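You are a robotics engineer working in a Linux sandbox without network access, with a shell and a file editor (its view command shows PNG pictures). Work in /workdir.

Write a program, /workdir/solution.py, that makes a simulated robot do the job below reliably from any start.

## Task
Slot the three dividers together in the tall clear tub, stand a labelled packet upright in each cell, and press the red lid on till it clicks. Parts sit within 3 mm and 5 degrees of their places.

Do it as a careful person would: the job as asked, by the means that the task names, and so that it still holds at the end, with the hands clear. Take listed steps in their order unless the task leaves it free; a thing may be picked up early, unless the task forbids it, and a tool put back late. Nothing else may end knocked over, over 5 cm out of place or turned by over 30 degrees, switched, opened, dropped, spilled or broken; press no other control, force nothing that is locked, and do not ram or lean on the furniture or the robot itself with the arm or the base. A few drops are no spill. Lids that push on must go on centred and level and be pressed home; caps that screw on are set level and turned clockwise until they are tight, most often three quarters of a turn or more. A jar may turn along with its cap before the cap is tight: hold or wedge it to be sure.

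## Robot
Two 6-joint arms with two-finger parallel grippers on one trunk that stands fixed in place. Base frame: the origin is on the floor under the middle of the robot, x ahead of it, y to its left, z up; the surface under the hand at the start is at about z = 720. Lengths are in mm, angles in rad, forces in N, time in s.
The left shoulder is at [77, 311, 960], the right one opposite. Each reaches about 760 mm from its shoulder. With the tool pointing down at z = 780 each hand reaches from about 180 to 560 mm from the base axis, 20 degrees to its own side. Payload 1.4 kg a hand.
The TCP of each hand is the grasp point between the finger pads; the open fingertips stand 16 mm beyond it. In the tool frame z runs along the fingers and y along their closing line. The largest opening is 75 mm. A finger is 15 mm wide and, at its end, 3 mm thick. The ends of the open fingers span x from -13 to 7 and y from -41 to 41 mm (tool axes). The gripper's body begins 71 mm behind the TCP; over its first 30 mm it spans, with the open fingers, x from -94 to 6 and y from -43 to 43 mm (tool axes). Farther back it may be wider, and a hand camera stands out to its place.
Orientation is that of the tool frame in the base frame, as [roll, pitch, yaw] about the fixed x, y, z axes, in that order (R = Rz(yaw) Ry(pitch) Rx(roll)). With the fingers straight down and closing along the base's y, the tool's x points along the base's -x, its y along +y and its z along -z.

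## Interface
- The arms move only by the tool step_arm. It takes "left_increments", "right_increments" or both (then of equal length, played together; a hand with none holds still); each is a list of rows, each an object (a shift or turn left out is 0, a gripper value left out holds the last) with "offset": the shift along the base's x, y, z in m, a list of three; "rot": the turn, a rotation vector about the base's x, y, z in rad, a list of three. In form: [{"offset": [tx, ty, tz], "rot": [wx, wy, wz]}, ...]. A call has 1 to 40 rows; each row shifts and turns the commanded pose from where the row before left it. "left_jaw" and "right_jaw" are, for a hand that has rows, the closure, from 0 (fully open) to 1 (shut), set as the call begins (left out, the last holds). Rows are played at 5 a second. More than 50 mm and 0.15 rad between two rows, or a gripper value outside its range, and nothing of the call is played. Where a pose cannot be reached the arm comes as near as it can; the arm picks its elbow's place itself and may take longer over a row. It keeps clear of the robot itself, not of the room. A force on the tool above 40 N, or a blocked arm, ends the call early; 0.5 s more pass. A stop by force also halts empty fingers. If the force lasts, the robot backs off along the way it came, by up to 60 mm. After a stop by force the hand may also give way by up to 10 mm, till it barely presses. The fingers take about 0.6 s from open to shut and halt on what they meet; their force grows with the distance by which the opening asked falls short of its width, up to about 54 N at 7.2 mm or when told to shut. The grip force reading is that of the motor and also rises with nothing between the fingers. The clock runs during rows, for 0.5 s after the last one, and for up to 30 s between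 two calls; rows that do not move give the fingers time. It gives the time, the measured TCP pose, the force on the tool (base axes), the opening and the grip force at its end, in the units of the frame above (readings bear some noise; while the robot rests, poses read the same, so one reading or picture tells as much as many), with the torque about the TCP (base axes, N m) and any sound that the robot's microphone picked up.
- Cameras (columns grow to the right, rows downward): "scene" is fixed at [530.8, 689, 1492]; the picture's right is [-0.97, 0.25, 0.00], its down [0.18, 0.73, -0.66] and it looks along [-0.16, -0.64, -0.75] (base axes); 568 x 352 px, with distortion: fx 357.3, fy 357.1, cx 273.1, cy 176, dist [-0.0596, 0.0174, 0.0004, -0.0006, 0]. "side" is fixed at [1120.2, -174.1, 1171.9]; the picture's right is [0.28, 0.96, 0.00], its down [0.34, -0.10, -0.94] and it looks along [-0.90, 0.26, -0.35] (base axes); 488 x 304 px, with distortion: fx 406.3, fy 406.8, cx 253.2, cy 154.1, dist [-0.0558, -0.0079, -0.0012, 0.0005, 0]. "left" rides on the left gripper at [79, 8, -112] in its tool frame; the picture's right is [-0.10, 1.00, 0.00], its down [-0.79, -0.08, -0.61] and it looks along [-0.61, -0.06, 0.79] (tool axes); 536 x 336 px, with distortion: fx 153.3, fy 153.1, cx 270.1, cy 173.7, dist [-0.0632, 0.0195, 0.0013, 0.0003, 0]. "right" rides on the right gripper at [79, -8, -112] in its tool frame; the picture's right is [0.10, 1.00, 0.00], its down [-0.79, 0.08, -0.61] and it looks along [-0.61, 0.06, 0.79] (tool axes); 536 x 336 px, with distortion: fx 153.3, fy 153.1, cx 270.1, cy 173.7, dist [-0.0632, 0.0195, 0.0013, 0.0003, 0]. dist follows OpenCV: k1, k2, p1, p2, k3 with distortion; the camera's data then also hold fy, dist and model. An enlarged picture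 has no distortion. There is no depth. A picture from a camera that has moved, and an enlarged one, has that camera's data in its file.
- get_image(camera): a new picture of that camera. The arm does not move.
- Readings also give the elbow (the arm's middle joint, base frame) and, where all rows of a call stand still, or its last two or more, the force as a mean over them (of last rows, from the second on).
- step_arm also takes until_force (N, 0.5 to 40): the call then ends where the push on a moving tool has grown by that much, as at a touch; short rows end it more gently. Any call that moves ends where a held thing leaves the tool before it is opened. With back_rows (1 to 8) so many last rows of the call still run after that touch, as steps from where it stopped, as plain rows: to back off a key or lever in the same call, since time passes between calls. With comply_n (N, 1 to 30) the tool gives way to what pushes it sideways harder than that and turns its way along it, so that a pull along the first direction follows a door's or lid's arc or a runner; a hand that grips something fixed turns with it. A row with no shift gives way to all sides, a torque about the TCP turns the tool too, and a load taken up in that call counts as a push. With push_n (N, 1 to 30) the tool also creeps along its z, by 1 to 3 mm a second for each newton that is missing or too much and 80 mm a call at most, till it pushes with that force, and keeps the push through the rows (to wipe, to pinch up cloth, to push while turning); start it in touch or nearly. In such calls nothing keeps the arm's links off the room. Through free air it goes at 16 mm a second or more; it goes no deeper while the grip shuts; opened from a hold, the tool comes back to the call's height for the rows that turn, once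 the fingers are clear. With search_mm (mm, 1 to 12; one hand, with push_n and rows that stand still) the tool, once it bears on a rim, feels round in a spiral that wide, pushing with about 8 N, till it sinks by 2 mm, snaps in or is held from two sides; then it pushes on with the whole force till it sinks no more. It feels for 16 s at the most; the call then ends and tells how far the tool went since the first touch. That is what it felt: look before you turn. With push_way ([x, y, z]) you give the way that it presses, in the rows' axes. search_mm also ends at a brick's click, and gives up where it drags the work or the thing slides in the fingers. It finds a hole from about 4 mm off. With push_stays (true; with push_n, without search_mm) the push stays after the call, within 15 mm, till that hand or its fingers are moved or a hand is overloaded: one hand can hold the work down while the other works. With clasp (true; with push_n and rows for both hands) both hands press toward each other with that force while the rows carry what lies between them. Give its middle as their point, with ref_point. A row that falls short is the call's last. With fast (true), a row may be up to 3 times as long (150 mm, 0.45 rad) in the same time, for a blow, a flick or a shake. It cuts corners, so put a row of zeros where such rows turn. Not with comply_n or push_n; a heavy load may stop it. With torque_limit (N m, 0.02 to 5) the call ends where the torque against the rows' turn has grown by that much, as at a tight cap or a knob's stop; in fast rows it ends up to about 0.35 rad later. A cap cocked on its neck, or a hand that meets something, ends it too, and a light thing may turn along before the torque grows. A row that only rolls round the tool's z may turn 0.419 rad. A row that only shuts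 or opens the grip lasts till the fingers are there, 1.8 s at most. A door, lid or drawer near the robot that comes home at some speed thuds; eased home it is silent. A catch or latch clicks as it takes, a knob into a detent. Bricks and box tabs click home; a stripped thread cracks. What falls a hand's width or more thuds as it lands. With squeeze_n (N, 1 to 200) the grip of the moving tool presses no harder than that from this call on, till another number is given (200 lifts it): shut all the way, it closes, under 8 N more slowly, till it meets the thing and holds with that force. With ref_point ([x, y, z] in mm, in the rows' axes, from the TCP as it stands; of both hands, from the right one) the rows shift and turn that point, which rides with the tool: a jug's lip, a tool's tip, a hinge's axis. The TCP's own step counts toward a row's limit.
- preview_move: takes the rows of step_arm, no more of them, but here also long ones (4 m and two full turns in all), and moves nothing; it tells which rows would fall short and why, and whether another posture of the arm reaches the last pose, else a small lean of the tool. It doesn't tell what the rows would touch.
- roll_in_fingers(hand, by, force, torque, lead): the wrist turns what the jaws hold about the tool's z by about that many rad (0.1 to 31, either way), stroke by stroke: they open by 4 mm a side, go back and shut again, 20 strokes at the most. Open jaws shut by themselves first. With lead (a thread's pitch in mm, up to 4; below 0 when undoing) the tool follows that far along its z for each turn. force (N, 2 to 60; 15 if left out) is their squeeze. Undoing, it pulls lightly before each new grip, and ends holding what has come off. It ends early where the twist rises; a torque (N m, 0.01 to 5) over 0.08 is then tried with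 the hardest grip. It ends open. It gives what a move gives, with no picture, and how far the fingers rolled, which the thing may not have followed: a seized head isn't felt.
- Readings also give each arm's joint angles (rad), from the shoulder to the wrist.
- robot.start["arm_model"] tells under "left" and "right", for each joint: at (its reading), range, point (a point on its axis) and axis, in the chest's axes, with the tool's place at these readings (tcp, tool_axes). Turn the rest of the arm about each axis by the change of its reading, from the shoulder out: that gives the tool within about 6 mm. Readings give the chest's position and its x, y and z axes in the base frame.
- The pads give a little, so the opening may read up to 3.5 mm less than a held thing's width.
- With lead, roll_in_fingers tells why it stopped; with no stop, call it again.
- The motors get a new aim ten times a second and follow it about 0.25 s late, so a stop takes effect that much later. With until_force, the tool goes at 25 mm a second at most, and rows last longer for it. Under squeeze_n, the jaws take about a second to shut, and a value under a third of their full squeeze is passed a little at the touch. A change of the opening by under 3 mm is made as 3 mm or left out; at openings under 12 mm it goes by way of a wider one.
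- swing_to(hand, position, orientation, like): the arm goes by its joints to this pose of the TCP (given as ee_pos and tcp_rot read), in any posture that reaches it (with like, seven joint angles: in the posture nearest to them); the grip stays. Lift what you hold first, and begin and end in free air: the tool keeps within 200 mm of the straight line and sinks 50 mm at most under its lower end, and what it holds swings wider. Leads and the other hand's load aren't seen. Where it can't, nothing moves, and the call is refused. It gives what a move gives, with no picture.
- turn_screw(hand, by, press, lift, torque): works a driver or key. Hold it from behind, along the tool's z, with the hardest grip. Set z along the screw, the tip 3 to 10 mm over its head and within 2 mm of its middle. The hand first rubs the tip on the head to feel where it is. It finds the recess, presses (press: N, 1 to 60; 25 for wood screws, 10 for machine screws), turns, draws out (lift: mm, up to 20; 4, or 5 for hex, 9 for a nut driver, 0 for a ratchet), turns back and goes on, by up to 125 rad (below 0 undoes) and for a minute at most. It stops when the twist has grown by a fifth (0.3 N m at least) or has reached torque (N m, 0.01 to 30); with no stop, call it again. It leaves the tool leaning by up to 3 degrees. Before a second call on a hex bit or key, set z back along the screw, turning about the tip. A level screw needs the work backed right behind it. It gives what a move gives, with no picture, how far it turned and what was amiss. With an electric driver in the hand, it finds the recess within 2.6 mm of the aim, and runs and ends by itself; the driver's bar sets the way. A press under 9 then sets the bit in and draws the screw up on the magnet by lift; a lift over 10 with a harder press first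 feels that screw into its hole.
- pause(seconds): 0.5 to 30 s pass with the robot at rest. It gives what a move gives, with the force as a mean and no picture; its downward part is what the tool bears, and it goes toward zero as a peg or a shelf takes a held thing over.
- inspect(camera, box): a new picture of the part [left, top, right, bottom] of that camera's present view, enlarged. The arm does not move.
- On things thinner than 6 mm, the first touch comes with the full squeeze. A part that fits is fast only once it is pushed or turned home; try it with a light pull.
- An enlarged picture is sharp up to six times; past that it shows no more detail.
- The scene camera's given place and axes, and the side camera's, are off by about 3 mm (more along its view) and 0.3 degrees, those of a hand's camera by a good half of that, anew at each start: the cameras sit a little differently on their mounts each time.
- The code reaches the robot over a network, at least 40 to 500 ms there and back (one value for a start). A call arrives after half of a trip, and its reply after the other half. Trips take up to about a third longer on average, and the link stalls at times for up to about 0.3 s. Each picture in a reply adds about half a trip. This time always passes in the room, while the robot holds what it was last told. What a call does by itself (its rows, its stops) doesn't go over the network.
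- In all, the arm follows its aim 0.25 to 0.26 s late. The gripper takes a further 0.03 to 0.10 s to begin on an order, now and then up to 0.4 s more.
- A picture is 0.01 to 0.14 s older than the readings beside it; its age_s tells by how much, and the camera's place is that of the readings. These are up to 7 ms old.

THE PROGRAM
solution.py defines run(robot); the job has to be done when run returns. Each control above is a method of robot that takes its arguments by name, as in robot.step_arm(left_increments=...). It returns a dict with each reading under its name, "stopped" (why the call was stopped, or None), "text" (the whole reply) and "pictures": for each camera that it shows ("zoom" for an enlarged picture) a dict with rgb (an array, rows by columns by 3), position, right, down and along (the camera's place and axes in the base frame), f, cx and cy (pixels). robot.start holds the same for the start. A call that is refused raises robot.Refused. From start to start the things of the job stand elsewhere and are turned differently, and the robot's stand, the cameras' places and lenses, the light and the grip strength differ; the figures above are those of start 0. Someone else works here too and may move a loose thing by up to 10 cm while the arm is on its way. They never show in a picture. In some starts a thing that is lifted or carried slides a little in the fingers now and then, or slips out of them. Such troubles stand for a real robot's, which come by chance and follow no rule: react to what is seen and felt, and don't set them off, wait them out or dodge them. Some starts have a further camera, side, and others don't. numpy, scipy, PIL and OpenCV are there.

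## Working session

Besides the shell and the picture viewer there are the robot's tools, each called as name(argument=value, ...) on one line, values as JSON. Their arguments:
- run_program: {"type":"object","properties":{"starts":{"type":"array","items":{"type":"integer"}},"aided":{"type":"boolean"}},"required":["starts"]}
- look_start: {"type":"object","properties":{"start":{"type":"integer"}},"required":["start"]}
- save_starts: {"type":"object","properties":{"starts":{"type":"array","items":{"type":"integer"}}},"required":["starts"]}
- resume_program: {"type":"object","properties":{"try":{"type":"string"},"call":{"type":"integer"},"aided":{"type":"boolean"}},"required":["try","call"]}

Start 0 reads:
clock: 0.0
left_ee_pos: [265.3, 457.4, 1004.7]
left_tcp_rot: [3.136, -0.003, -3.135]
left_wrist_force: [0.5, -0.4, 1.0]
left_ft_torque: [-0.05, 0.0, 0.01]
left_finger_gap: 75.0
left_grasp_force: 0.0
left_joint angles: [-0.56, 0.091, 0.0, 1.635, 1.417, 1.576, -0.553]
left_elbow: [97.0, 322.9, 1223.0]
right_ee_pos: [314.1, -106.2, 966.7]
right_tcp_rot: [3.131, -0.003, -3.135]
right_wrist_force: [0.5, -0.6, 0.2]
right_ft_torque: [0.01, -0.03, -0.02]
right_finger_gap: 75.0
right_grasp_force: 0.0
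right_joint angles: [0.572, 0.319, 0.0, 1.506, 1.314, 1.56, 0.565]
right_elbow: [146.8, -244.0, 1210.8]
chest position: [0.1, -0.1, 960.0]
chest axes: [[1.0, 0.0, 0.0], [0.0, 1.0, 0.0], [0.0, 0.0, 1.0]]
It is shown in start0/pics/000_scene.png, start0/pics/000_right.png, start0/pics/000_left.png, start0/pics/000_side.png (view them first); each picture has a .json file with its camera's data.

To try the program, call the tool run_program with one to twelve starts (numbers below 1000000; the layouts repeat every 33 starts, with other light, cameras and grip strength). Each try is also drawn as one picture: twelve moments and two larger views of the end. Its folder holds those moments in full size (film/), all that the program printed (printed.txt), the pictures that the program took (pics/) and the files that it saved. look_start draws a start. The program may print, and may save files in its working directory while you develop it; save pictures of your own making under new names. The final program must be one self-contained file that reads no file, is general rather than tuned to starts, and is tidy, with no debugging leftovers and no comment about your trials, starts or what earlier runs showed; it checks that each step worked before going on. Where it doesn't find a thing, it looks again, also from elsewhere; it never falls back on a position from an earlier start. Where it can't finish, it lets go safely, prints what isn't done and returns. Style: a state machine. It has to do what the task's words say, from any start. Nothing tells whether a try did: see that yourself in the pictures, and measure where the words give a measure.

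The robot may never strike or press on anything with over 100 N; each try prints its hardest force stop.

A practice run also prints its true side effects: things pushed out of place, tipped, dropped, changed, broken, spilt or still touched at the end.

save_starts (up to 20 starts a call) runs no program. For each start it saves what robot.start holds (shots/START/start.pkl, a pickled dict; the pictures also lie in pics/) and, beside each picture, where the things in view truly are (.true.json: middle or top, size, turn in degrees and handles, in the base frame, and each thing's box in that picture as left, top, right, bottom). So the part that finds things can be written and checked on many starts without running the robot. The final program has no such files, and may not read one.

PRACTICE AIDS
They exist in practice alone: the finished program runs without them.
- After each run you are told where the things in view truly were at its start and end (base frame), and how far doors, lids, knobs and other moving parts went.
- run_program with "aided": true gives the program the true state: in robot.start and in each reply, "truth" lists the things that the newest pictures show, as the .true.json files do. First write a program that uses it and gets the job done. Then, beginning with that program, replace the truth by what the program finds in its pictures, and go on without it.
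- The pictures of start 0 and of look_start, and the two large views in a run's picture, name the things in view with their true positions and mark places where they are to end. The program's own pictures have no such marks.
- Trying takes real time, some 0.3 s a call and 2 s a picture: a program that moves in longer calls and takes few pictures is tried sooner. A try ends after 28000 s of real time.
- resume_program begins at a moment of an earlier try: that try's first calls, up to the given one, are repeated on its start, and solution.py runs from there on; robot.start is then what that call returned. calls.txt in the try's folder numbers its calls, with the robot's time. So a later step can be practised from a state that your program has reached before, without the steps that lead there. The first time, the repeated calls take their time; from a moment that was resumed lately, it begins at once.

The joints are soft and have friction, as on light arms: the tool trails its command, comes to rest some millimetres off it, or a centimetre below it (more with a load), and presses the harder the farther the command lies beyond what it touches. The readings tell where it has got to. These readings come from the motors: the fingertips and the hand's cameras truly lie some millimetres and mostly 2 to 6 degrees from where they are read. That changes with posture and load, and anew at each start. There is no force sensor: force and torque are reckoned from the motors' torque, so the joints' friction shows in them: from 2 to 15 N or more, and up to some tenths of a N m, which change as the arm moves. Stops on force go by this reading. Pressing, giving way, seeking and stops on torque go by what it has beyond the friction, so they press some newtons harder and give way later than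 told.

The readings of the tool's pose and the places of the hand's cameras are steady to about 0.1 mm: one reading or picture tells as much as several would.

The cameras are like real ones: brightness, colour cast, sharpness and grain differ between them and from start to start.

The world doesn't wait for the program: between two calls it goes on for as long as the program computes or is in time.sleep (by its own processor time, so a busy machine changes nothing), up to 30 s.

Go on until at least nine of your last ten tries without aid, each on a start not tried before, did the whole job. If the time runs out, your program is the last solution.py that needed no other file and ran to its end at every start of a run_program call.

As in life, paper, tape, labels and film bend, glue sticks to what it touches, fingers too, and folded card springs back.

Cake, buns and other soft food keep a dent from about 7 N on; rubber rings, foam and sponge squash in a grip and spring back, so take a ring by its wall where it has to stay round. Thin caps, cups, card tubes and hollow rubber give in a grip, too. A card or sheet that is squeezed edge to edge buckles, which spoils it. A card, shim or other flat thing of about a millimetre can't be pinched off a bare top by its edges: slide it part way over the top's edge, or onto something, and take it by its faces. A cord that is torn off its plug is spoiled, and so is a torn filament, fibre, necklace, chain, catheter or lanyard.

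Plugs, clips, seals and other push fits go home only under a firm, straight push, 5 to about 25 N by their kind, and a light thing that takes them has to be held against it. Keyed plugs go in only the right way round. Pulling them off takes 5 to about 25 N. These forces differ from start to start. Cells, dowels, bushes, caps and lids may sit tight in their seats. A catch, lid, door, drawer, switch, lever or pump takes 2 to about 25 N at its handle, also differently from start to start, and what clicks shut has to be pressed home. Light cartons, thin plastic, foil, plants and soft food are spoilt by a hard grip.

```bash
cd /workdir; ls -laR . | head -50; for f in start0/pics/*.json; do echo $f; cat $f; echo; done; nproc; free -g; python3 -c "import cv2, scipy, numpy; print(cv2.__version__, scipy.__version__, numpy.__version__)"; python3 --version; pip list 2>/dev/null
```

```text
.:
total 16
drwxr-xr-x  4 agent agent 4096 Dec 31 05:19 .
drwxr-xr-x 22 root  root  4096 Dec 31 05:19 ..
drwxr-xr-x  2 agent agent 4096 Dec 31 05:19 pics
drwxr-xr-x  3 agent agent 4096 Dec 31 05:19 start0

./pics:
total 8
drwxr-xr-x 2 agent agent 4096 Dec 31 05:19 .
drwxr-xr-x 4 agent agent 4096 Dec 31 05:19 ..

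./start0:
total 12
drwxr-xr-x 3 agent agent 4096 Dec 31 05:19 .
drwxr-xr-x 4 agent agent 4096 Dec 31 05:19 ..
drwxr-xr-x 2 agent agent 4096 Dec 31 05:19 pics

./start0/pics:
total 1204
drwxr-xr-x 2 agent agent   4096 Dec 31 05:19 .
drwxr-xr-x 3 agent agent   4096 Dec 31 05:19 ..
-rw-r--r-- 1 agent agent    272 Jan  1  1970 000_left.json
-rw-r--r-- 1 agent agent 291877 Jan  1  1970 000_left.png
-rw-r--r-- 1 agent agent    274 Jan  1  1970 000_right.json
-rw-r--r-- 1 agent agent 308536 Jan  1  1970 000_right.png
-rw-r--r-- 1 agent agent    275 Jan  1  1970 000_scene.json
-rw-r--r-- 1 agent agent 369071 Jan  1  1970 000_scene.png
-rw-r--r-- 1 agent agent    276 Jan  1  1970 000_side.json
-rw-r--r-- 1 agent agent 226613 Jan  1  1970 000_side.png
start0/pics/000_left.json
{"position": [186.3, 464.0, 1117.5], "right": [0.0899, 0.996, 0.0052], "down": [0.7889, -0.0744, 0.61], "along": [0.6079, -0.0508, -0.7924], "f": 153.3, "cx": 270.1, "cy": 173.7, "fy": 153.1, "dist": [-0.0632, 0.0195, 0.0013, 0.0003, 0], "model": "radial", "age_s": 0.049}
start0/pics/000_right.json
{"position": [236.4, -116.0, 1080.2], "right": [-0.1047, 0.9945, 0.0104], "down": [0.7883, 0.0766, 0.6105], "along": [0.6062, 0.0722, -0.792], "f": 153.3, "cx": 270.1, "cy": 173.7, "fy": 153.1, "dist": [-0.0632, 0.0195, 0.0013, 0.0003, 0], "model": "radial", "age_s": 0.038}
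start0/pics/000_scene.json
{"position": [530.8, 689.0, 1492.0], "right": [-0.9694, 0.2453, 0.0], "down": [0.1835, 0.7253, -0.6635], "along": [-0.1628, -0.6433, -0.7481], "f": 357.3, "cx": 273.1, "cy": 176.0, "fy": 357.1, "dist": [-0.0596, 0.0174, 0.0004, -0.0006, 0], "model": "radial", "age_s": 0.035}
start0/pics/000_side.json
{"position": [1120.2, -174.1, 1171.9], "right": [0.2763, 0.9611, 0.0], "down": [0.3351, -0.0963, -0.9372], "along": [-0.9008, 0.2589, -0.3487], "f": 406.3, "cx": 253.2, "cy": 154.1, "fy": 406.8, "dist": [-0.0558, -0.0079, -0.0012, 0.0005, 0], "model": "radial", "age_s": 0.03}
2
               total        used        free      shared  buff/cache   available
Mem:               3           0           3           0           0           3
Swap:              0           0           0
4.12.0 1.16.1 2.3.5
Python 3.13.15
```

View /workdir/start0/pics/000_scene.png

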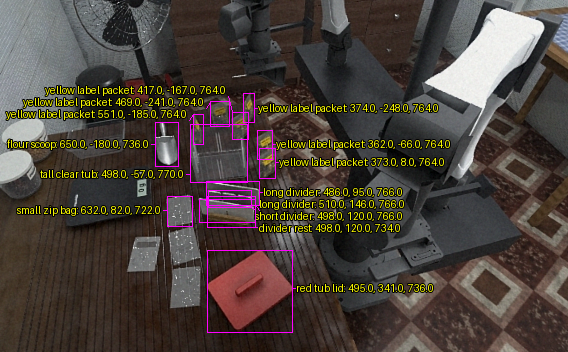

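View /workdir/start0/pics/000_right.png

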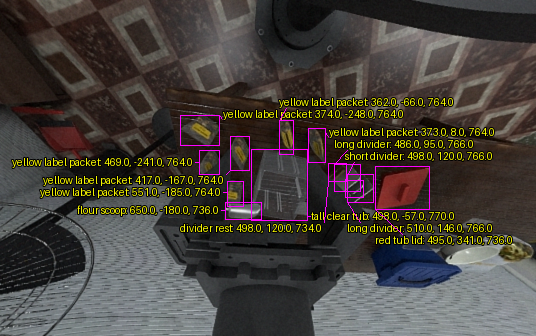

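View /workdir/start0/pics/000_left.png

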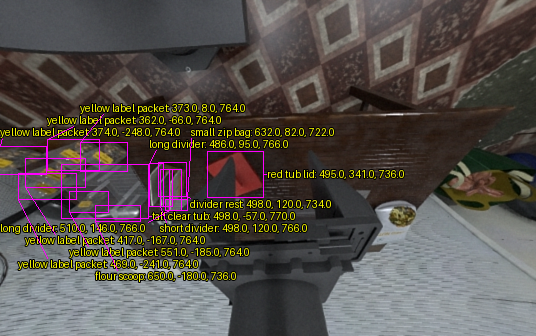

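View /workdir/start0/pics/000_side.png

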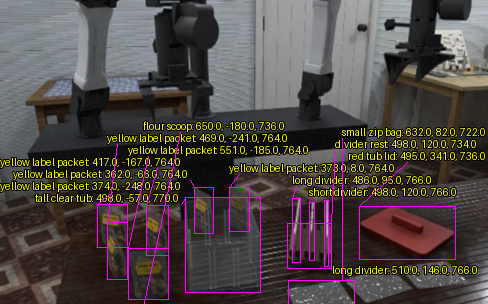

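save_starts(starts=[0,1,2,3,4,5,6,7,8,9,10,11,12,13,14,15,16,17,18,19])

```text
shots/0: start.pkl, pics/000_scene.true.json, pics/000_right.true.json, pics/000_left.true.json, pics/000_side.true.json
shots/1: start.pkl, pics/000_scene.true.json, pics/000_right.true.json, pics/000_left.true.json, pics/000_side.true.json
shots/2: start.pkl, pics/000_scene.true.json, pics/000_right.true.json, pics/000_left.true.json, pics/000_side.true.json
shots/3: start.pkl, pics/000_scene.true.json, pics/000_right.true.json, pics/000_left.true.json, pics/000_side.true.json
shots/4: start.pkl, pics/000_scene.true.json, pics/000_right.true.json, pics/000_left.true.json, pics/000_side.true.json
shots/5: start.pkl, pics/000_scene.true.json, pics/000_right.true.json, pics/000_left.true.json, pics/000_side.true.json
shots/6: start.pkl, pics/000_scene.true.json, pics/000_right.true.json, pics/000_left.true.json, pics/000_side.true.json
shots/7: start.pkl, pics/000_scene.true.json, pics/000_right.true.json, pics/000_left.true.json, pics/000_side.true.json
shots/8: start.pkl, pics/000_scene.true.json, pics/000_right.true.json, pics/000_left.true.json, pics/000_side.true.json
shots/9: start.pkl, pics/000_scene.true.json, pics/000_right.true.json, pics/000_left.true.json, pics/000_side.true.json
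shots/10: start.pkl, pics/000_scene.true.json, pics/000_right.true.json, pics/000_left.true.json, pics/000_side.true.json
shots/11: start.pkl, pics/000_scene.true.json, pics/000_right.true.json, pics/000_left.true.json, pics/000_side.true.json
shots/12: start.pkl, pics/000_scene.true.json, pics/000_right.true.json, pics/000_left.true.json, pics/000_side.true.json
shots/13: start.pkl, pics/000_scene.true.json, pics/000_right.true.json, pics/000_left.true.json, pics/000_side.true.json
shots/14: start.pkl, pics/000_scene.true.json, pics/000_right.true.json, pics/000_left.true.json, pics/000_side.true.json
shots/15: start.pkl, pics/000_scene.true.json, pics/000_right.true.json, pics/000_left.true.json, pics/000_side.true.json
shots/16: start.pkl, pics/000_scene.true.json, pics/000_right.true.json, pics/000_left.true.json, pics/000_side.true.json
shots/17: start.pkl, pics/000_scene.true.json, pics/000_right.true.json, pics/000_left.true.json, pics/000_side.true.json
shots/18: start.pkl, pics/000_scene.true.json, pics/000_right.true.json, pics/000_left.true.json, pics/000_side.true.json
shots/19: start.pkl, pics/000_scene.true.json, pics/000_right.true.json, pics/000_left.true.json, pics/000_side.true.json
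```

```bash
cd /workdir; ls -R shots/0; cat shots/0/pics/000_scene.true.json; python3 -c "
import pickle
d=pickle.load(open('shots/0/start.pkl','rb'))
for k,v in d.items():
    if k=='pictures':
        for c,p in v.items(): print(c,{a:(b if a!='rgb' else b.shape) for a,b in p.items()})
    else: print(k,':',v)
"
```

```text
shots/0:
pics
start.pkl

shots/0/pics:
000_left.json
000_left.png
000_left.true.json
000_right.json
000_right.png
000_right.true.json
000_scene.json
000_scene.png
000_scene.true.json
000_side.json
000_side.png
000_side.true.json
{"time_s": 0.0, "things": [{"name": "tall clear tub", "centre": [498.0, -57.0, 770.0], "size": [146.0, 120.0, 100.0], "yaw": 174.0, "tilt": 0, "foot_top_z": [720.0, 820.0], "box": [190, 124, 247, 182]}, {"name": "short divider", "centre": [498.0, 120.0, 766.0], "size": [112.0, 3.0, 64.0], "yaw": -25.0, "tilt": 0, "foot_top_z": [734.0, 798.0], "box": [208, 190, 251, 207]}, {"name": "long divider", "centre": [510.0, 146.0, 766.0], "size": [138.0, 3.0, 64.0], "yaw": -25.0, "tilt": 0, "foot_top_z": [734.0, 798.0], "box": [199, 199, 255, 222]}, {"name": "long divider", "centre": [486.0, 95.0, 766.0], "size": [138.0, 3.0, 64.0], "yaw": -25.0, "tilt": 0, "foot_top_z": [734.0, 798.0], "box": [206, 181, 259, 205]}, {"name": "yellow label packet", "centre": [374.0, -248.0, 764.0], "size": [58.0, 25.0, 88.0], "yaw": -122.0, "tilt": 0, "foot_top_z": [720.0, 808.0], "box": [243, 93, 254, 122]}, {"name": "yellow label packet", "centre": [362.0, -66.0, 764.0], "size": [58.0, 25.0, 88.0], "yaw": -155.0, "tilt": 0, "foot_top_z": [720.0, 808.0], "box": [257, 130, 272, 159]}, {"name": "yellow label packet", "centre": [373.0, 8.0, 764.0], "size": [58.0, 25.0, 88.0], "yaw": -152.0, "tilt": 0, "foot_top_z": [720.0, 808.0], "box": [259, 148, 275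, 178]}, {"name": "yellow label packet", "centre": [417.0, -167.0, 764.0], "size": [58.0, 25.0, 88.0], "yaw": -150.0, "tilt": 0, "foot_top_z": [720.0, 808.0], "box": [232, 112, 248, 139]}, {"name": "yellow label packet", "centre": [551.0, -185.0, 764.0], "size": [58.0, 25.0, 88.0], "yaw": -96.0, "tilt": 0, "foot_top_z": [720.0, 808.0], "box": [193, 114, 203, 144]}, {"name": "yellow label packet", "centre": [469.0, -241.0, 764.0], "size": [58.0, 25.0, 88.0], "yaw": 16.0, "tilt": 0, "foot_top_z": [720.0, 808.0], "box": [210, 101, 229, 126]}, {"name": "red tub lid", "centre": [495.0, 341.0, 736.0], "size": [154.0, 128.0, 32.0], "yaw": -157.0, "tilt": 0, "foot_top_z": [720.0, 752.0], "box": [207, 250, 292, 332]}, {"name": "divider rest", "centre": [498.0, 120.0, 734.0], "size": [80.0, 110.0, 29.0], "yaw": -115.0, "tilt": 0, "foot_top_z": [720.0, 749.0], "box": [207, 196, 255, 227]}, {"name": "flour scoop", "centre": [650.0, -180.0, 736.0], "size": [175.0, 60.0, 33.0], "yaw": -86.0, "tilt": 0, "foot_top_z": [720.0, 753.0], "handles": [[655.0, -232.0, 740.0]], "box": [155, 122, 178, 166]}, {"name": "small zip bag", "centre": [632.0, 82.0, 722.0], "corners": [[666.0, 126.0, 722.0], [601.0, 129.0, 722.0], [598.0, 34.0, 722.0], [663.0, 31.0, 722.0]], "top_z": 723.0, "box": [167, 196, 192, 226]}]}stopped : None
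text : clock: 0.0
left_ee_pos: [265.3, 457.4, 1004.7]
left_tcp_rot: [3.136, -0.003, -3.135]
left_wrist_force: [0.5, -0.4, 1.0]
left_ft_torque: [-0.05, 0.0, 0.01]
left_finger_gap: 75.0
left_grasp_force: 0.0
left_joint angles: [-0.56, 0.091, 0.0, 1.635, 1.417, 1.576, -0.553]
left_elbow: [97.0, 322.9, 1223.0]
right_ee_pos: [314.1, -106.2, 966.7]
right_tcp_rot: [3.131, -0.003, -3.135]
right_wrist_force: [0.5, -0.6, 0.2]
right_ft_torque: [0.01, -0.03, -0.02]
right_finger_gap: 75.0
right_grasp_force: 0.0
right_joint angles: [0.572, 0.319, 0.0, 1.506, 1.314, 1.56, 0.565]
right_elbow: [146.8, -244.0, 1210.8]
chest position: [0.1, -0.1, 960.0]
chest axes: [[1.0, 0.0, 0.0], [0.0, 1.0, 0.0], [0.0, 0.0, 1.0]]
clock : 0.0
left_ee_pos : [265.3, 457.4, 1004.7]
left_tcp_rot : [3.136, -0.003, -3.135]
left_wrist_force : [0.5, -0.4, 1.0]
left_ft_torque : [-0.05, 0.0, 0.01]
left_finger_gap : 75.0
left_grasp_force : 0.0
left_joint angles : [-0.56, 0.091, 0.0, 1.635, 1.417, 1.576, -0.553]
left_elbow : [97.0, 322.9, 1223.0]
right_ee_pos : [314.1, -106.2, 966.7]
right_tcp_rot : [3.131, -0.003, -3.135]
right_wrist_force : [0.5, -0.6, 0.2]
right_ft_torque : [0.01, -0.03, -0.02]
right_finger_gap : 75.0
right_grasp_force : 0.0
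right_joint angles : [0.572, 0.319, 0.0, 1.506, 1.314, 1.56, 0.565]
right_elbow : [146.8, -244.0, 1210.8]
chest position : [0.1, -0.1, 960.0]
chest axes : [[1.0, 0.0, 0.0], [0.0, 1.0, 0.0], [0.0, 0.0, 1.0]]
scene {'position': array([ 530.8,  689. , 1492. ]), 'right': array([-0.9694,  0.2453,  0.    ]), 'down': array([ 0.1835,  0.7253, -0.6635]), 'along': array([-0.1628, -0.6433, -0.7481]), 'f': 357.3, 'cx': 273.1, 'cy': 176.0, 'fy': 357.1, 'dist': array([-0.0596,  0.0174,  0.0004, -0.0006,  0.    ]), 'model': 'radial', 'age_s': 0.035, 'rgb': (352, 568, 3)}
right {'position': array([ 236.4, -116. , 1080.2]), 'right': array([-0.1047,  0.9945,  0.0104]), 'down': array([0.7883, 0.0766, 0.6105]), 'along': array([ 0.6062,  0.0722, -0.792 ]), 'f': 153.3, 'cx': 270.1, 'cy': 173.7, 'fy': 153.1, 'dist': array([-0.0632,  0.0195,  0.0013,  0.0003,  0.    ]), 'model': 'radial', 'age_s': 0.038, 'rgb': (336, 536, 3)}
left {'position': array([ 186.3,  464. , 1117.5]), 'right': array([0.0899, 0.996 , 0.0052]), 'down': array([ 0.7889, -0.0744,  0.61  ]), 'along': array([ 0.6079, -0.0508, -0.7924]), 'f': 153.3, 'cx': 270.1, 'cy': 173.7, 'fy': 153.1, 'dist': array([-0.0632,  0.0195,  0.0013,  0.0003,  0.    ]), 'model': 'radial', 'age_s': 0.049, 'rgb': (336, 536, 3)}
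side {'position': array([1120.2, -174.1, 1171.9]), 'right': array([0.2763, 0.9611, 0.    ]), 'down': array([ 0.3351, -0.0963, -0.9372]), 'along': array([-0.9008,  0.2589, -0.3487]), 'f': 406.3, 'cx': 253.2, 'cy': 154.1, 'fy': 406.8, 'dist': array([-0.0558, -0.0079, -0.0012,  0.0005,  0.    ]), 'model': 'radial', 'age_s': 0.03, 'rgb': (304, 488, 3)}
arm_model : {'left': {'at': [-0.56095, 0.09006, 0.0, 1.6345, 1.41686, 1.57673, -0.55397], 'range': [[-2.58309, 3.01942], [-1.53589, 2.05949], [0.0, 0.0], [0.03491, 3.05433], [-1.53589, 1.53589], [0.03491, 3.10669], [-2.05949, 2.05949]], 'point': [[60.0, 300.0, -40.9], [76.9, 310.6, 0.0], [76.9, 310.6, 0.0], [97.0, 323.2, 262.9], [309.8, 456.9, 284.7], [343.3, 478.0, 210.7], [309.7, 457.1, 175.4]], 'axis': [[0.0, 0.0, -1.0], [-0.532, 0.8468, 0.0], [0.0, 0.0, 0.0], [-0.532, 0.8468, 0.0], [-0.532, 0.8468, 0.0], [0.8468, 0.532, 0.0002], [0.003, -0.0052, 1.0]], 'slides': [False, False, False, False, False, False, False], 'tcp': [265.3, 457.5, 44.5], 'tool_axes': [[-1.0, -0.007, 0.003], [-0.007, 1.0, 0.0052], [-0.003, 0.0052, -1.0]]}, 'right': {'at': [0.57212, 0.32009, 0.0, 1.50535, 1.31388, 1.5605, 0.56514], 'range': [[-2.58309, 3.01942], [-1.53589, 2.05949], [0.0, 0.0], [0.03491, 3.05433], [-1.53589, 1.53589], [0.03491, 3.10669], [-2.05949, 2.05949]], 'point': [[60.0, -300.0, -40.9], [76.8, -289.2, 0.0], [76.8, -289.2, 0.0], [146.7, -244.2, 250.6], [358.7, -107.6, 246.9], [392.1, -86.2, 173.0], [358.7, -107.2, 137.6]], 'axis': [[0.0, 0.0, 1.0], [-0.5413, 0.8408, 0.0], [0.0, 0.0, 0.0], [-0.5413, 0.8408, 0.0], [-0.5413, 0.8408, 0.0], [-0.8408, -0.5413, -0.0022], [-0.0037, 0.0098, -0.9999]], 'slides': [False, False, False, False, False, False, False], 'tcp': [314.3, -106.2, 6.8], 'tool_axes': [[-1.0, -0.0069, 0.0036], [-0.0069, 0.9999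, 0.0099], [-0.0037, 0.0098, -0.9999]]}}
```

save_starts(starts=[20,21,22,23,24,25,26,27,28,29,30,31,32,33,34,35])

```text
shots/20: start.pkl, pics/000_scene.true.json, pics/000_right.true.json, pics/000_left.true.json, pics/000_side.true.json
shots/21: start.pkl, pics/000_scene.true.json, pics/000_right.true.json, pics/000_left.true.json, pics/000_side.true.json
shots/22: start.pkl, pics/000_scene.true.json, pics/000_right.true.json, pics/000_left.true.json, pics/000_side.true.json
shots/23: start.pkl, pics/000_scene.true.json, pics/000_right.true.json, pics/000_left.true.json, pics/000_side.true.json
shots/24: start.pkl, pics/000_scene.true.json, pics/000_right.true.json, pics/000_left.true.json, pics/000_side.true.json
shots/25: start.pkl, pics/000_scene.true.json, pics/000_right.true.json, pics/000_left.true.json, pics/000_side.true.json
shots/26: start.pkl, pics/000_scene.true.json, pics/000_right.true.json, pics/000_left.true.json, pics/000_side.true.json
shots/27: start.pkl, pics/000_scene.true.json, pics/000_right.true.json, pics/000_left.true.json, pics/000_side.true.json
shots/28: start.pkl, pics/000_scene.true.json, pics/000_right.true.json, pics/000_left.true.json, pics/000_side.true.json
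shots/29: start.pkl, pics/000_scene.true.json, pics/000_right.true.json, pics/000_left.true.json, pics/000_side.true.json
shots/30: start.pkl, pics/000_scene.true.json, pics/000_right.true.json, pics/000_left.true.json, pics/000_side.true.json
shots/31: start.pkl, pics/000_scene.true.json, pics/000_right.true.json, pics/000_left.true.json, pics/000_side.true.json
shots/32: start.pkl, pics/000_scene.true.json, pics/000_right.true.json, pics/000_left.true.json, pics/000_side.true.json
shots/33: start.pkl, pics/000_scene.true.json, pics/000_right.true.json, pics/000_left.true.json, pics/000_side.true.json
shots/34: start.pkl, pics/000_scene.true.json, pics/000_right.true.json, pics/000_left.true.json, pics/000_side.true.json
shots/35: start.pkl, pics/000_scene.true.json, pics/000_right.true.json, pics/000_left.true.json, pics/000_side.true.json
```

```bash
cd /workdir; cat > summ.py <<'E'
import json,pickle,glob,os,numpy as np
for s in range(36):
    d=pickle.load(open(f'shots/{s}/start.pkl','rb'))
    th={}
    for f in glob.glob(f'shots/{s}/pics/*.true.json'):
        for t in json.load(open(f))['things']:
            th[(t['name'],tuple(t['centre']))]=t
    print('==',s,list(d['pictures']),'scene',d['pictures']['scene']['position'],d['pictures']['scene']['rgb'].shape,d['pictures']['scene']['f'],'hand',d['pictures']['left']['rgb'].shape,d['pictures']['left']['f'], d['left_ee_pos'],d['right_ee_pos'],d['chest position'])
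    o=[]
    for (n,c),t in th.items():
        if 'packet' in n or 'divider' in n or 'tub' in n: print('   ',n,c,t.get('size'),t.get('yaw'),t.get('foot_top_z'))
        else: o.append((n,c))
    print('   ',o)
E
python3 summ.py > summ.txt; head -100 summ.txt; grep == summ.txt
```

```text
== 0 ['scene', 'right', 'left', 'side'] scene [ 530.8  689.  1492. ] (352, 568, 3) 357.3 hand (336, 536, 3) 153.3 [265.3, 457.4, 1004.7] [314.1, -106.2, 966.7] [0.1, -0.1, 960.0]
    tall clear tub (498.0, -57.0, 770.0) [146.0, 120.0, 100.0] 174.0 [720.0, 820.0]
    short divider (498.0, 120.0, 766.0) [112.0, 3.0, 64.0] -25.0 [734.0, 798.0]
    long divider (510.0, 146.0, 766.0) [138.0, 3.0, 64.0] -25.0 [734.0, 798.0]
    long divider (486.0, 95.0, 766.0) [138.0, 3.0, 64.0] -25.0 [734.0, 798.0]
    yellow label packet (374.0, -248.0, 764.0) [58.0, 25.0, 88.0] -122.0 [720.0, 808.0]
    yellow label packet (362.0, -66.0, 764.0) [58.0, 25.0, 88.0] -155.0 [720.0, 808.0]
    yellow label packet (373.0, 8.0, 764.0) [58.0, 25.0, 88.0] -152.0 [720.0, 808.0]
    yellow label packet (417.0, -167.0, 764.0) [58.0, 25.0, 88.0] -150.0 [720.0, 808.0]
    yellow label packet (551.0, -185.0, 764.0) [58.0, 25.0, 88.0] -96.0 [720.0, 808.0]
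    yellow label packet (469.0, -241.0, 764.0) [58.0, 25.0, 88.0] 16.0 [720.0, 808.0]
    red tub lid (495.0, 341.0, 736.0) [154.0, 128.0, 32.0] -157.0 [720.0, 752.0]
    divider rest (498.0, 120.0, 734.0) [80.0, 110.0, 29.0] -115.0 [720.0, 749.0]
    [('flour scoop', (650.0, -180.0, 736.0)), ('small zip bag', (632.0, 82.0, 722.0))]
== 1 ['scene', 'right', 'left', 'side'] scene [ 867.9   58.7 1563.7] (352, 568, 3) 458.7 hand (336, 536, 3) 153.3 [270.4, -8.7, 969.4] [296.0, -304.6, 965.9] [0.0, 0.1, 960.2]
    tall clear tub (318.0, -206.0, 770.0) [146.0, 120.0, 100.0] -67.0 [720.0, 820.0]
    short divider (371.0, -33.0, 766.0) [112.0, 3.0, 64.0] -7.0 [734.0, 798.0]
    long divider (374.0, -5.0, 766.0) [138.0, 3.0, 64.0] -7.0 [734.0, 798.0]
    long divider (368.0, -61.0, 766.0) [138.0, 3.0, 64.0] -7.0 [734.0, 798.0]
    yellow label packet (363.0, -406.0, 764.0) [58.0, 25.0, 88.0] -73.0 [720.0, 808.0]
    yellow label packet (519.0, -166.0, 764.0) [58.0, 25.0, 88.0] -91.0 [720.0, 808.0]
    yellow label packet (424.0, -361.0, 764.0) [58.0, 25.0, 88.0] -109.0 [720.0, 808.0]
    yellow label packet (261.0, -371.0, 764.0) [58.0, 25.0, 88.0] 74.0 [720.0, 808.0]
    yellow label packet (438.0, -264.0, 764.0) [58.0, 25.0, 88.0] -83.0 [720.0, 808.0]
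    yellow label packet (469.0, -447.0, 764.0) [58.0, 25.0, 88.0] 136.0 [720.0, 808.0]
    red tub lid (402.0, 136.0, 736.0) [154.0, 128.0, 32.0] -122.0 [720.0, 752.0]
    divider rest (371.0, -33.0, 734.0) [80.0, 110.0, 29.0] -97.0 [720.0, 749.0]
    [('flour scoop', (550.0, -330.0, 736.0)), ('small zip bag', (530.0, 42.0, 722.0)), ('small zip bag', (532.0, -68.0, 722.0)), ('small zip bag', (535.0, 152.0, 722.0))]
== 2 ['scene', 'right', 'left', 'side'] scene [ 890.  -434.7 1479.6] (352, 568, 3) 405.9 hand (336, 536, 3) 153.3 [267.8, 455.9, 1016.2] [341.5, -195.3, 965.5] [0.1, -0.2, 959.8]
    tall clear tub (432.0, -92.0, 770.0) [146.0, 120.0, 100.0] -88.0 [720.0, 820.0]
    short divider (414.0, 60.0, 766.0) [112.0, 3.0, 64.0] -14.0 [734.0, 798.0]
    long divider (420.0, 87.0, 766.0) [138.0, 3.0, 64.0] -14.0 [734.0, 798.0]
    long divider (407.0, 32.0, 766.0) [138.0, 3.0, 64.0] -14.0 [734.0, 798.0]
    yellow label packet (305.0, -34.0, 764.0) [58.0, 25.0, 88.0] 117.0 [720.0, 808.0]
    yellow label packet (434.0, -366.0, 764.0) [58.0, 25.0, 88.0] 8.0 [720.0, 808.0]
    yellow label packet (319.0, -218.0, 764.0) [58.0, 25.0, 88.0] -42.0 [720.0, 808.0]
    yellow label packet (515.0, -333.0, 764.0) [58.0, 25.0, 88.0] 41.0 [720.0, 808.0]
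    yellow label packet (593.0, -60.0, 764.0) [58.0, 25.0, 88.0] -168.0 [720.0, 808.0]
    yellow label packet (410.0, -274.0, 764.0) [58.0, 25.0, 88.0] 86.0 [720.0, 808.0]
    red tub lid (421.0, 322.0, 736.0) [154.0, 128.0, 32.0] 169.0 [720.0, 752.0]
    divider rest (414.0, 60.0, 734.0) [80.0, 110.0, 29.0] -104.0 [720.0, 749.0]
    [('flour scoop', (600.0, -230.0, 736.0)), ('small zip bag', (582.0, 32.0, 722.0)), ('kitchen scale tare button', (674.0, -115.0, 739.0))]
== 3 ['scene', 'right', 'left', 'side'] scene [ 710.9 -425.1 1575.4] (352, 568, 3) 405.2 hand (336, 536, 3) 153.3 [291.8, 410.3, 964.2] [321.6, -227.5, 966.6] [0.1, 0.0, 960.0]
    tall clear tub (426.0, -84.0, 770.0) [146.0, 120.0, 100.0] -75.0 [720.0, 820.0]
    short divider (400.0, 58.0, 766.0) [112.0, 3.0, 64.0] 0.0 [734.0, 798.0]
    long divider (400.0, 86.0, 766.0) [138.0, 3.0, 64.0] 0.0 [734.0, 798.0]
    long divider (401.0, 30.0, 766.0) [138.0, 3.0, 64.0] 0.0 [734.0, 798.0]
    yellow label packet (338.0, -213.0, 764.0) [58.0, 25.0, 88.0] 151.0 [720.0, 808.0]
    yellow label packet (324.0, -282.0, 764.0) [58.0, 25.0, 88.0] 38.0 [720.0, 808.0]
    yellow label packet (399.0, -279.0, 764.0) [58.0, 25.0, 88.0] -88.0 [720.0, 808.0]
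    yellow label packet (510.0, -226.0, 764.0) [58.0, 25.0, 88.0] 55.0 [720.0, 808.0]
    yellow label packet (408.0, -359.0, 764.0) [58.0, 25.0, 88.0] -170.0 [720.0, 808.0]
    yellow label packet (296.0, -110.0, 764.0) [58.0, 25.0, 88.0] 37.0 [720.0, 808.0]
    red tub lid (403.0, 269.0, 736.0) [154.0, 128.0, 32.0] 33.0 [720.0, 752.0]
    divider rest (400.0, 58.0, 734.0) [80.0, 110.0, 29.0] -90.0 [720.0, 749.0]
    clear tub (651.0, 539.0, 747.0) [171.0, 119.0, 55.0] -90.0 [720.0, 775.0]
    [('flour scoop', (600.0, -230.0, 736.0)), ('small zip bag', (585.0, 252.0, 722.0)), ('kitchen scale tare button', (674.0, -115.0, 739.0))]
== 4 ['scene', 'right', 'left', 'side'] scene [1025.3   75.1 1384.6] (352, 568, 3) 458.7 hand (336, 536, 3) 153.3 [265.3, 55.0, 968.2] [320.3, -230.3, 1004.8] [-0.0, 0.0, 959.9]
    tall clear tub (483.0, -111.0, 770.0) [146.0, 120.0, 100.0] -176.0 [720.0, 820.0]
    short divider (513.0, 35.0, 766.0) [112.0, 3.0, 64.0] -15.0 [734.0, 798.0]
    long divider (521.0, 62.0, 766.0) [138.0, 3.0, 64.0] -15.0 [734.0, 798.0]
    long divider (506.0, 8.0, 766.0) [138.0, 3.0, 64.0] -15.0 [734.0, 798.0]
    yellow label packet (353.0, -233.0, 764.0) [58.0, 25.0, 88.0] -72.0 [720.0, 808.0]
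    yellow label packet (373.0, -331.0, 764.0) [58.0, 25.0, 88.0] 77.0 [720.0, 808.0]
    yellow label packet (361.0, -125.0, 764.0) [58.0, 25.0, 88.0] 62.0 [720.0, 808.0]
    yellow label packet (429.0, -240.0, 764.0) [58.0, 25.0, 88.0] -135.0 [720.0, 808.0]
    yellow label packet (524.0, -264.0, 764.0) [58.0, 25.0, 88.0] 123.0 [720.0, 808.0]
    yellow label packet (442.0, -318.0, 764.0) [58.0, 25.0, 88.0] 32.0 [720.0, 808.0]
    red tub lid (465.0, 206.0, 736.0) [154.0, 128.0, 32.0] -113.0 [720.0, 752.0]
    divider rest (513.0, 35.0, 734.0) [80.0, 110.0, 29.0] -105.0 [720.0, 749.0]
    [('flour scoop', (650.0, -230.0, 736.0)), ('small zip bag', (632.0, 32.0, 722.0))]
== 5 ['scene', 'right', 'left', 'side'] scene [ 786.2 -414.4 1489.9] (352, 568, 3) 420.0 hand (336, 536, 3) 153.3 [305.0, 135.0, 999.1] [309.0, -122.5, 967.0] [-0.1, 0.0, 960.0]
    tall clear tub (423.0, -42.0, 770.0) [146.0, 120.0, 100.0] 0.0 [720.0, 820.0]
    short divider (461.0, 98.0, 766.0) [112.0, 3.0, 64.0] 2.0 [734.0, 798.0]
    long divider (460.0, 126.0, 766.0) [138.0, 3.0, 64.0] 2.0 [734.0, 798.0]
    long divider (462.0, 70.0, 766.0) [138.0, 3.0, 64.0] 2.0 [734.0, 798.0]
    yellow label packet (351.0, 121.0, 764.0) [58.0, 25.0, 88.0] -89.0 [720.0, 808.0]
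    yellow label packet (535.0, -69.0, 764.0) [58.0, 25.0, 88.0] 97.0 [720.0, 808.0]
    yellow label packet (393.0, -269.0, 764.0) [58.0, 25.0, 88.0] 33.0 [720.0, 808.0]
    yellow label packet (497.0, -267.0, 764.0) [58.0, 25.0, 88.0] -11.0 [720.0, 808.0]
    yellow label packet (583.0, 22.0, 765.0) [58.0, 25.0, 88.0] -110.0 [720.0, 810.0]
    yellow label packet (489.0, -177.0, 764.0) [58.0, 25.0, 88.0] -122.0 [720.0, 808.0]
    red tub lid (440.0, 250.0, 736.0) [154.0, 128.0, 32.0] 90.0 [720.0, 752.0]
    divider rest (461.0, 98.0, 734.0) [80.0, 110.0, 29.0] -88.0 [720.0, 749.0]
    [('flour scoop', (650.0, -180.0, 736.0)), ('small zip bag', (630.0, 192.0, 722.0)), ('small zip bag', (632.0, 82.0, 722.0))]
== 6 ['scene', 'right', 'left', 'side'] scene [ 548.7  593.7 1597.6] (352, 568, 3) 378.1 hand (336, 536, 3) 153.3 [299.0, 398.4, 962.9] [206.6, -507.6, 1025.6] [-0.1, -0.0, 960.0]
    tall clear tub (520.0, -137.0, 770.0) [146.0, 120.0, 100.0] -79.0 [720.0, 820.0]
    short divider (442.0, 8.0, 766.0) [112.0, 3.0, 64.0] -6.0 [734.0, 798.0]
    long divider (445.0, 36.0, 766.0) [138.0, 3.0, 64.0] -6.0 [734.0, 798.0]
    long divider (439.0, -20.0, 766.0) [138.0, 3.0, 64.0] -6.0 [734.0, 798.0]
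    yellow label packet (529.0, -250.0, 764.0) [58.0, 25.0, 88.0] 179.0 [720.0, 808.0]
    yellow label packet (400.0, -137.0, 764.0) [58.0, 25.0, 88.0] -142.0 [720.0, 808.0]
    yellow label packet (387.0, -368.0, 764.0) [58.0, 25.0, 88.0] 84.0 [720.0, 808.0]
    yellow label packet (447.0, -384.0, 764.0) [58.0, 25.0, 88.0] -93.0 [720.0, 808.0]
    yellow label packet (565.0, -380.0, 764.0) [58.0, 25.0, 88.0] 24.0 [720.0, 808.0]
    yellow label packet (445.0, -278.0, 764.0) [58.0, 25.0, 88.0] 138.0 [720.0, 808.0]
    red tub lid (536.0, 209.0, 738.0) [154.0, 128.0, 32.0] -20.0 [720.0, 755.0]
    []
== 7 ['scene', 'right', 'left', 'side'] scene [ 779.4 -343.1 1595.2] (352, 568, 3) 408.8 hand (336, 536, 3) 153.3 [262.5, 68.0, 997.9] [362.6, -224.9, 966.7] [-0.1, -0.1, 960.0]
    tall clear tub (401.0, -151.0, 770.0) [146.0, 120.0, 100.0] 75.0 [720.0, 820.0]
== 0 ['scene', 'right', 'left', 'side'] scene [ 530.8  689.  1492. ] (352, 568, 3) 357.3 hand (336, 536, 3) 153.3 [265.3, 457.4, 1004.7] [314.1, -106.2, 966.7] [0.1, -0.1, 960.0]
== 1 ['scene', 'right', 'left', 'side'] scene [ 867.9   58.7 1563.7] (352, 568, 3) 458.7 hand (336, 536, 3) 153.3 [270.4, -8.7, 969.4] [296.0, -304.6, 965.9] [0.0, 0.1, 960.2]
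== 2 ['scene', 'right', 'left', 'side'] scene [ 890.  -434.7 1479.6] (352, 568, 3) 405.9 hand (336, 536, 3) 153.3 [267.8, 455.9, 1016.2] [341.5, -195.3, 965.5] [0.1, -0.2, 959.8]
== 3 ['scene', 'right', 'left', 'side'] scene [ 710.9 -425.1 1575.4] (352, 568, 3) 405.2 hand (336, 536, 3) 153.3 [291.8, 410.3, 964.2] [321.6, -227.5, 966.6] [0.1, 0.0, 960.0]
== 4 ['scene', 'right', 'left', 'side'] scene [1025.3   75.1 1384.6] (352, 568, 3) 458.7 hand (336, 536, 3) 153.3 [265.3, 55.0, 968.2] [320.3, -230.3, 1004.8] [-0.0, 0.0, 959.9]
== 5 ['scene', 'right', 'left', 'side'] scene [ 786.2 -414.4 1489.9] (352, 568, 3) 420.0 hand (336, 536, 3) 153.3 [305.0, 135.0, 999.1] [309.0, -122.5, 967.0] [-0.1, 0.0, 960.0]
== 6 ['scene', 'right', 'left', 'side'] scene [ 548.7  593.7 1597.6] (352, 568, 3) 378.1 hand (336, 536, 3) 153.3 [299.0, 398.4, 962.9] [206.6, -507.6, 1025.6] [-0.1, -0.0, 960.0]
== 7 ['scene', 'right', 'left', 'side'] scene [ 779.4 -343.1 1595.2] (352, 568, 3) 408.8 hand (336, 536, 3) 153.3 [262.5, 68.0, 997.9] [362.6, -224.9, 966.7] [-0.1, -0.1, 960.0]
== 8 ['scene', 'right', 'left', 'side'] scene [ 764.9 -546.4 1576. ] (352, 568, 3) 418.3 hand (336, 536, 3) 153.3 [320.0, 91.1, 966.6] [238.4, -490.5, 964.6] [0.1, 0.1, 960.0]
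== 9 ['scene', 'right', 'left', 'side'] scene [ 642.   526.9 1624. ] (352, 568, 3) 404.8 hand (336, 536, 3) 153.3 [294.5, 408.0, 963.3] [220.1, -510.7, 963.4] [-0.1, 0.1, 960.0]
== 10 ['scene', 'right', 'left', 'side'] scene [ 492.5 -650.7 1404.7] (352, 568, 3) 420.1 hand (336, 536, 3) 153.3 [337.2, 207.4, 966.2] [269.0, -69.4, 1015.2] [-0.0, 0.1, 960.1]
== 11 ['scene', 'right', 'left', 'side'] scene [ 886.1  783.1 1748. ] (352, 568, 3) 458.7 hand (336, 536, 3) 153.3 [253.9, 99.8, 1016.4] [337.0, -204.8, 966.3] [-0.1, -0.1, 959.9]
== 12 ['scene', 'right', 'left', 'side'] scene [ 483.6  648.5 1603.1] (352, 568, 3) 390.7 hand (336, 536, 3) 153.3 [253.2, 471.5, 961.6] [270.0, -451.5, 1018.5] [0.1, -0.0, 959.9]
== 13 ['scene', 'right', 'left', 'side'] scene [ 500.2  592.  1590.5] (352, 568, 3) 361.9 hand (336, 536, 3) 153.3 [277.5, 434.7, 961.5] [291.5, -159.6, 993.9] [0.1, -0.2, 959.9]
== 14 ['scene', 'right', 'left', 'side'] scene [ 813.7  321.  1597.8] (352, 568, 3) 353.1 hand (336, 536, 3) 153.3 [320.5, 85.6, 968.6] [311.1, -242.1, 1018.5] [0.0, 0.2, 960.1]
== 15 ['scene', 'right', 'left', 'side'] scene [ 969.4  247.7 1536.3] (352, 568, 3) 441.8 hand (336, 536, 3) 153.3 [277.1, 437.4, 962.7] [240.2, -481.7, 1018.0] [-0.1, 0.0, 960.1]
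== 16 ['scene', 'right', 'left', 'side'] scene [ 699.9  300.9 1598.4] (352, 568, 3) 422.6 hand (336, 536, 3) 153.3 [258.0, 90.7, 1000.5] [236.3, -496.5, 963.3] [0.1, 0.2, 960.1]
== 17 ['scene', 'right', 'left', 'side'] scene [ 902.7 -166.2 1597.5] (352, 568, 3) 445.1 hand (336, 536, 3) 153.3 [289.0, 415.8, 961.9] [334.5, -274.3, 1004.4] [-0.1, -0.2, 960.0]
== 18 ['scene', 'right', 'left', 'side'] scene [ 897.7  161.4 1602. ] (352, 568, 3) 458.7 hand (336, 536, 3) 153.3 [285.3, 430.0, 982.8] [294.9, -154.8, 1026.0] [0.1, -0.0, 959.9]
== 19 ['scene', 'right', 'left', 'side'] scene [ 994.9   -4.2 1579.8] (352, 568, 3) 458.7 hand (336, 536, 3) 153.3 [306.0, 381.6, 965.2] [279.3, -277.5, 965.9] [0.0, -0.1, 960.0]
== 20 ['scene', 'right', 'left', 'side'] scene [ 487.   687.7 1529.5] (352, 568, 3) 407.7 hand (336, 536, 3) 153.3 [263.2, 459.2, 963.2] [309.6, -120.9, 966.6] [-0.0, -0.1, 959.9]
== 21 ['scene', 'right', 'left', 'side'] scene [ 905.8  -23.3 1549.6] (352, 568, 3) 458.7 hand (336, 536, 3) 153.3 [323.5, 89.8, 965.4] [306.5, -247.8, 1008.5] [0.2, -0.0, 960.0]
== 22 ['scene', 'right', 'left', 'side'] scene [ 996.   428.2 1388.9] (352, 568, 3) 438.9 hand (336, 536, 3) 153.3 [278.5, 435.5, 962.3] [300.8, -139.6, 966.3] [0.0, 0.0, 960.0]
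== 23 ['scene', 'right', 'left', 'side'] scene [ 627.3 -785.6 1492.1] (352, 568, 3) 406.1 hand (336, 536, 3) 153.3 [301.8, 389.5, 962.4] [201.7, -520.4, 1021.2] [0.0, -0.1, 960.1]
== 24 ['scene', 'right', 'left', 'side'] scene [ 753.6  561.8 1405.5] (352, 568, 3) 410.4 hand (336, 536, 3) 153.3 [300.2, 147.1, 966.2] [347.9, -190.4, 966.0] [0.1, -0.1, 960.1]
== 25 ['scene', 'right', 'left', 'side'] scene [ 672.2 -533.3 1594.4] (352, 568, 3) 458.7 hand (336, 536, 3) 153.3 [278.2, 185.6, 1009.7] [294.4, -405.3, 963.8] [-0.1, 0.0, 959.8]
== 26 ['scene', 'right', 'left', 'side'] scene [  60.7 -463.9 1666.3] (352, 568, 3) 377.8 hand (336, 536, 3) 153.3 [298.6, 145.5, 965.3] [255.1, -468.7, 962.5] [0.1, -0.0, 959.8]
== 27 ['scene', 'right', 'left', 'side'] scene [ 690.7 -724.3 1534.7] (352, 568, 3) 383.2 hand (336, 536, 3) 153.3 [295.0, 408.4, 963.2] [220.1, -507.9, 1009.1] [-0.0, -0.0, 959.7]
== 28 ['scene', 'right', 'left', 'side'] scene [ 464.6  611.3 1586.1] (352, 568, 3) 351.8 hand (336, 536, 3) 153.3 [280.1, 440.5, 1020.2] [245.7, -484.3, 1004.4] [0.1, 0.0, 960.0]
== 29 ['scene', 'right', 'left', 'side'] scene [ 560.2  822.7 1819.9] (352, 568, 3) 458.7 hand (336, 536, 3) 153.3 [307.3, 377.9, 962.7] [190.6, -527.8, 963.3] [0.1, -0.0, 960.0]
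== 30 ['scene', 'right', 'left', 'side'] scene [ 692.1 -737.3 1415.9] (352, 568, 3) 452.2 hand (336, 536, 3) 153.3 [300.6, 142.7, 965.6] [265.0, -456.2, 963.2] [-0.2, 0.2, 960.0]
== 31 ['scene', 'right', 'left', 'side'] scene [1038.5 -449.4 1365.1] (352, 568, 3) 458.7 hand (336, 536, 3) 153.3 [308.9, 133.0, 965.4] [245.9, -483.2, 962.8] [-0.1, -0.0, 959.9]
== 32 ['scene', 'right', 'left', 'side'] scene [ 686.8  498.  1587.5] (352, 568, 3) 458.7 hand (336, 536, 3) 153.3 [297.6, 398.6, 963.5] [301.9, -253.2, 965.1] [-0.1, -0.1, 960.0]
== 33 ['scene', 'right', 'left', 'side'] scene [ 789.9  663.2 1390.8] (352, 568, 3) 413.0 hand (336, 536, 3) 153.3 [264.6, 457.6, 964.4] [261.0, -465.9, 964.3] [0.1, -0.0, 960.0]
== 34 ['scene', 'right', 'left', 'side'] scene [ 931.   154.8 1464.5] (352, 568, 3) 458.7 hand (336, 536, 3) 153.3 [270.1, 1.4, 969.0] [275.3, -282.7, 1003.5] [-0.0, 0.1, 960.1]
== 35 ['scene', 'right', 'left', 'side'] scene [ 579.6 -797.5 1374.7] (352, 568, 3) 456.0 hand (336, 536, 3) 153.3 [312.8, 111.1, 966.3] [259.4, -468.2, 962.8] [-0.0, 0.1, 960.0]
```

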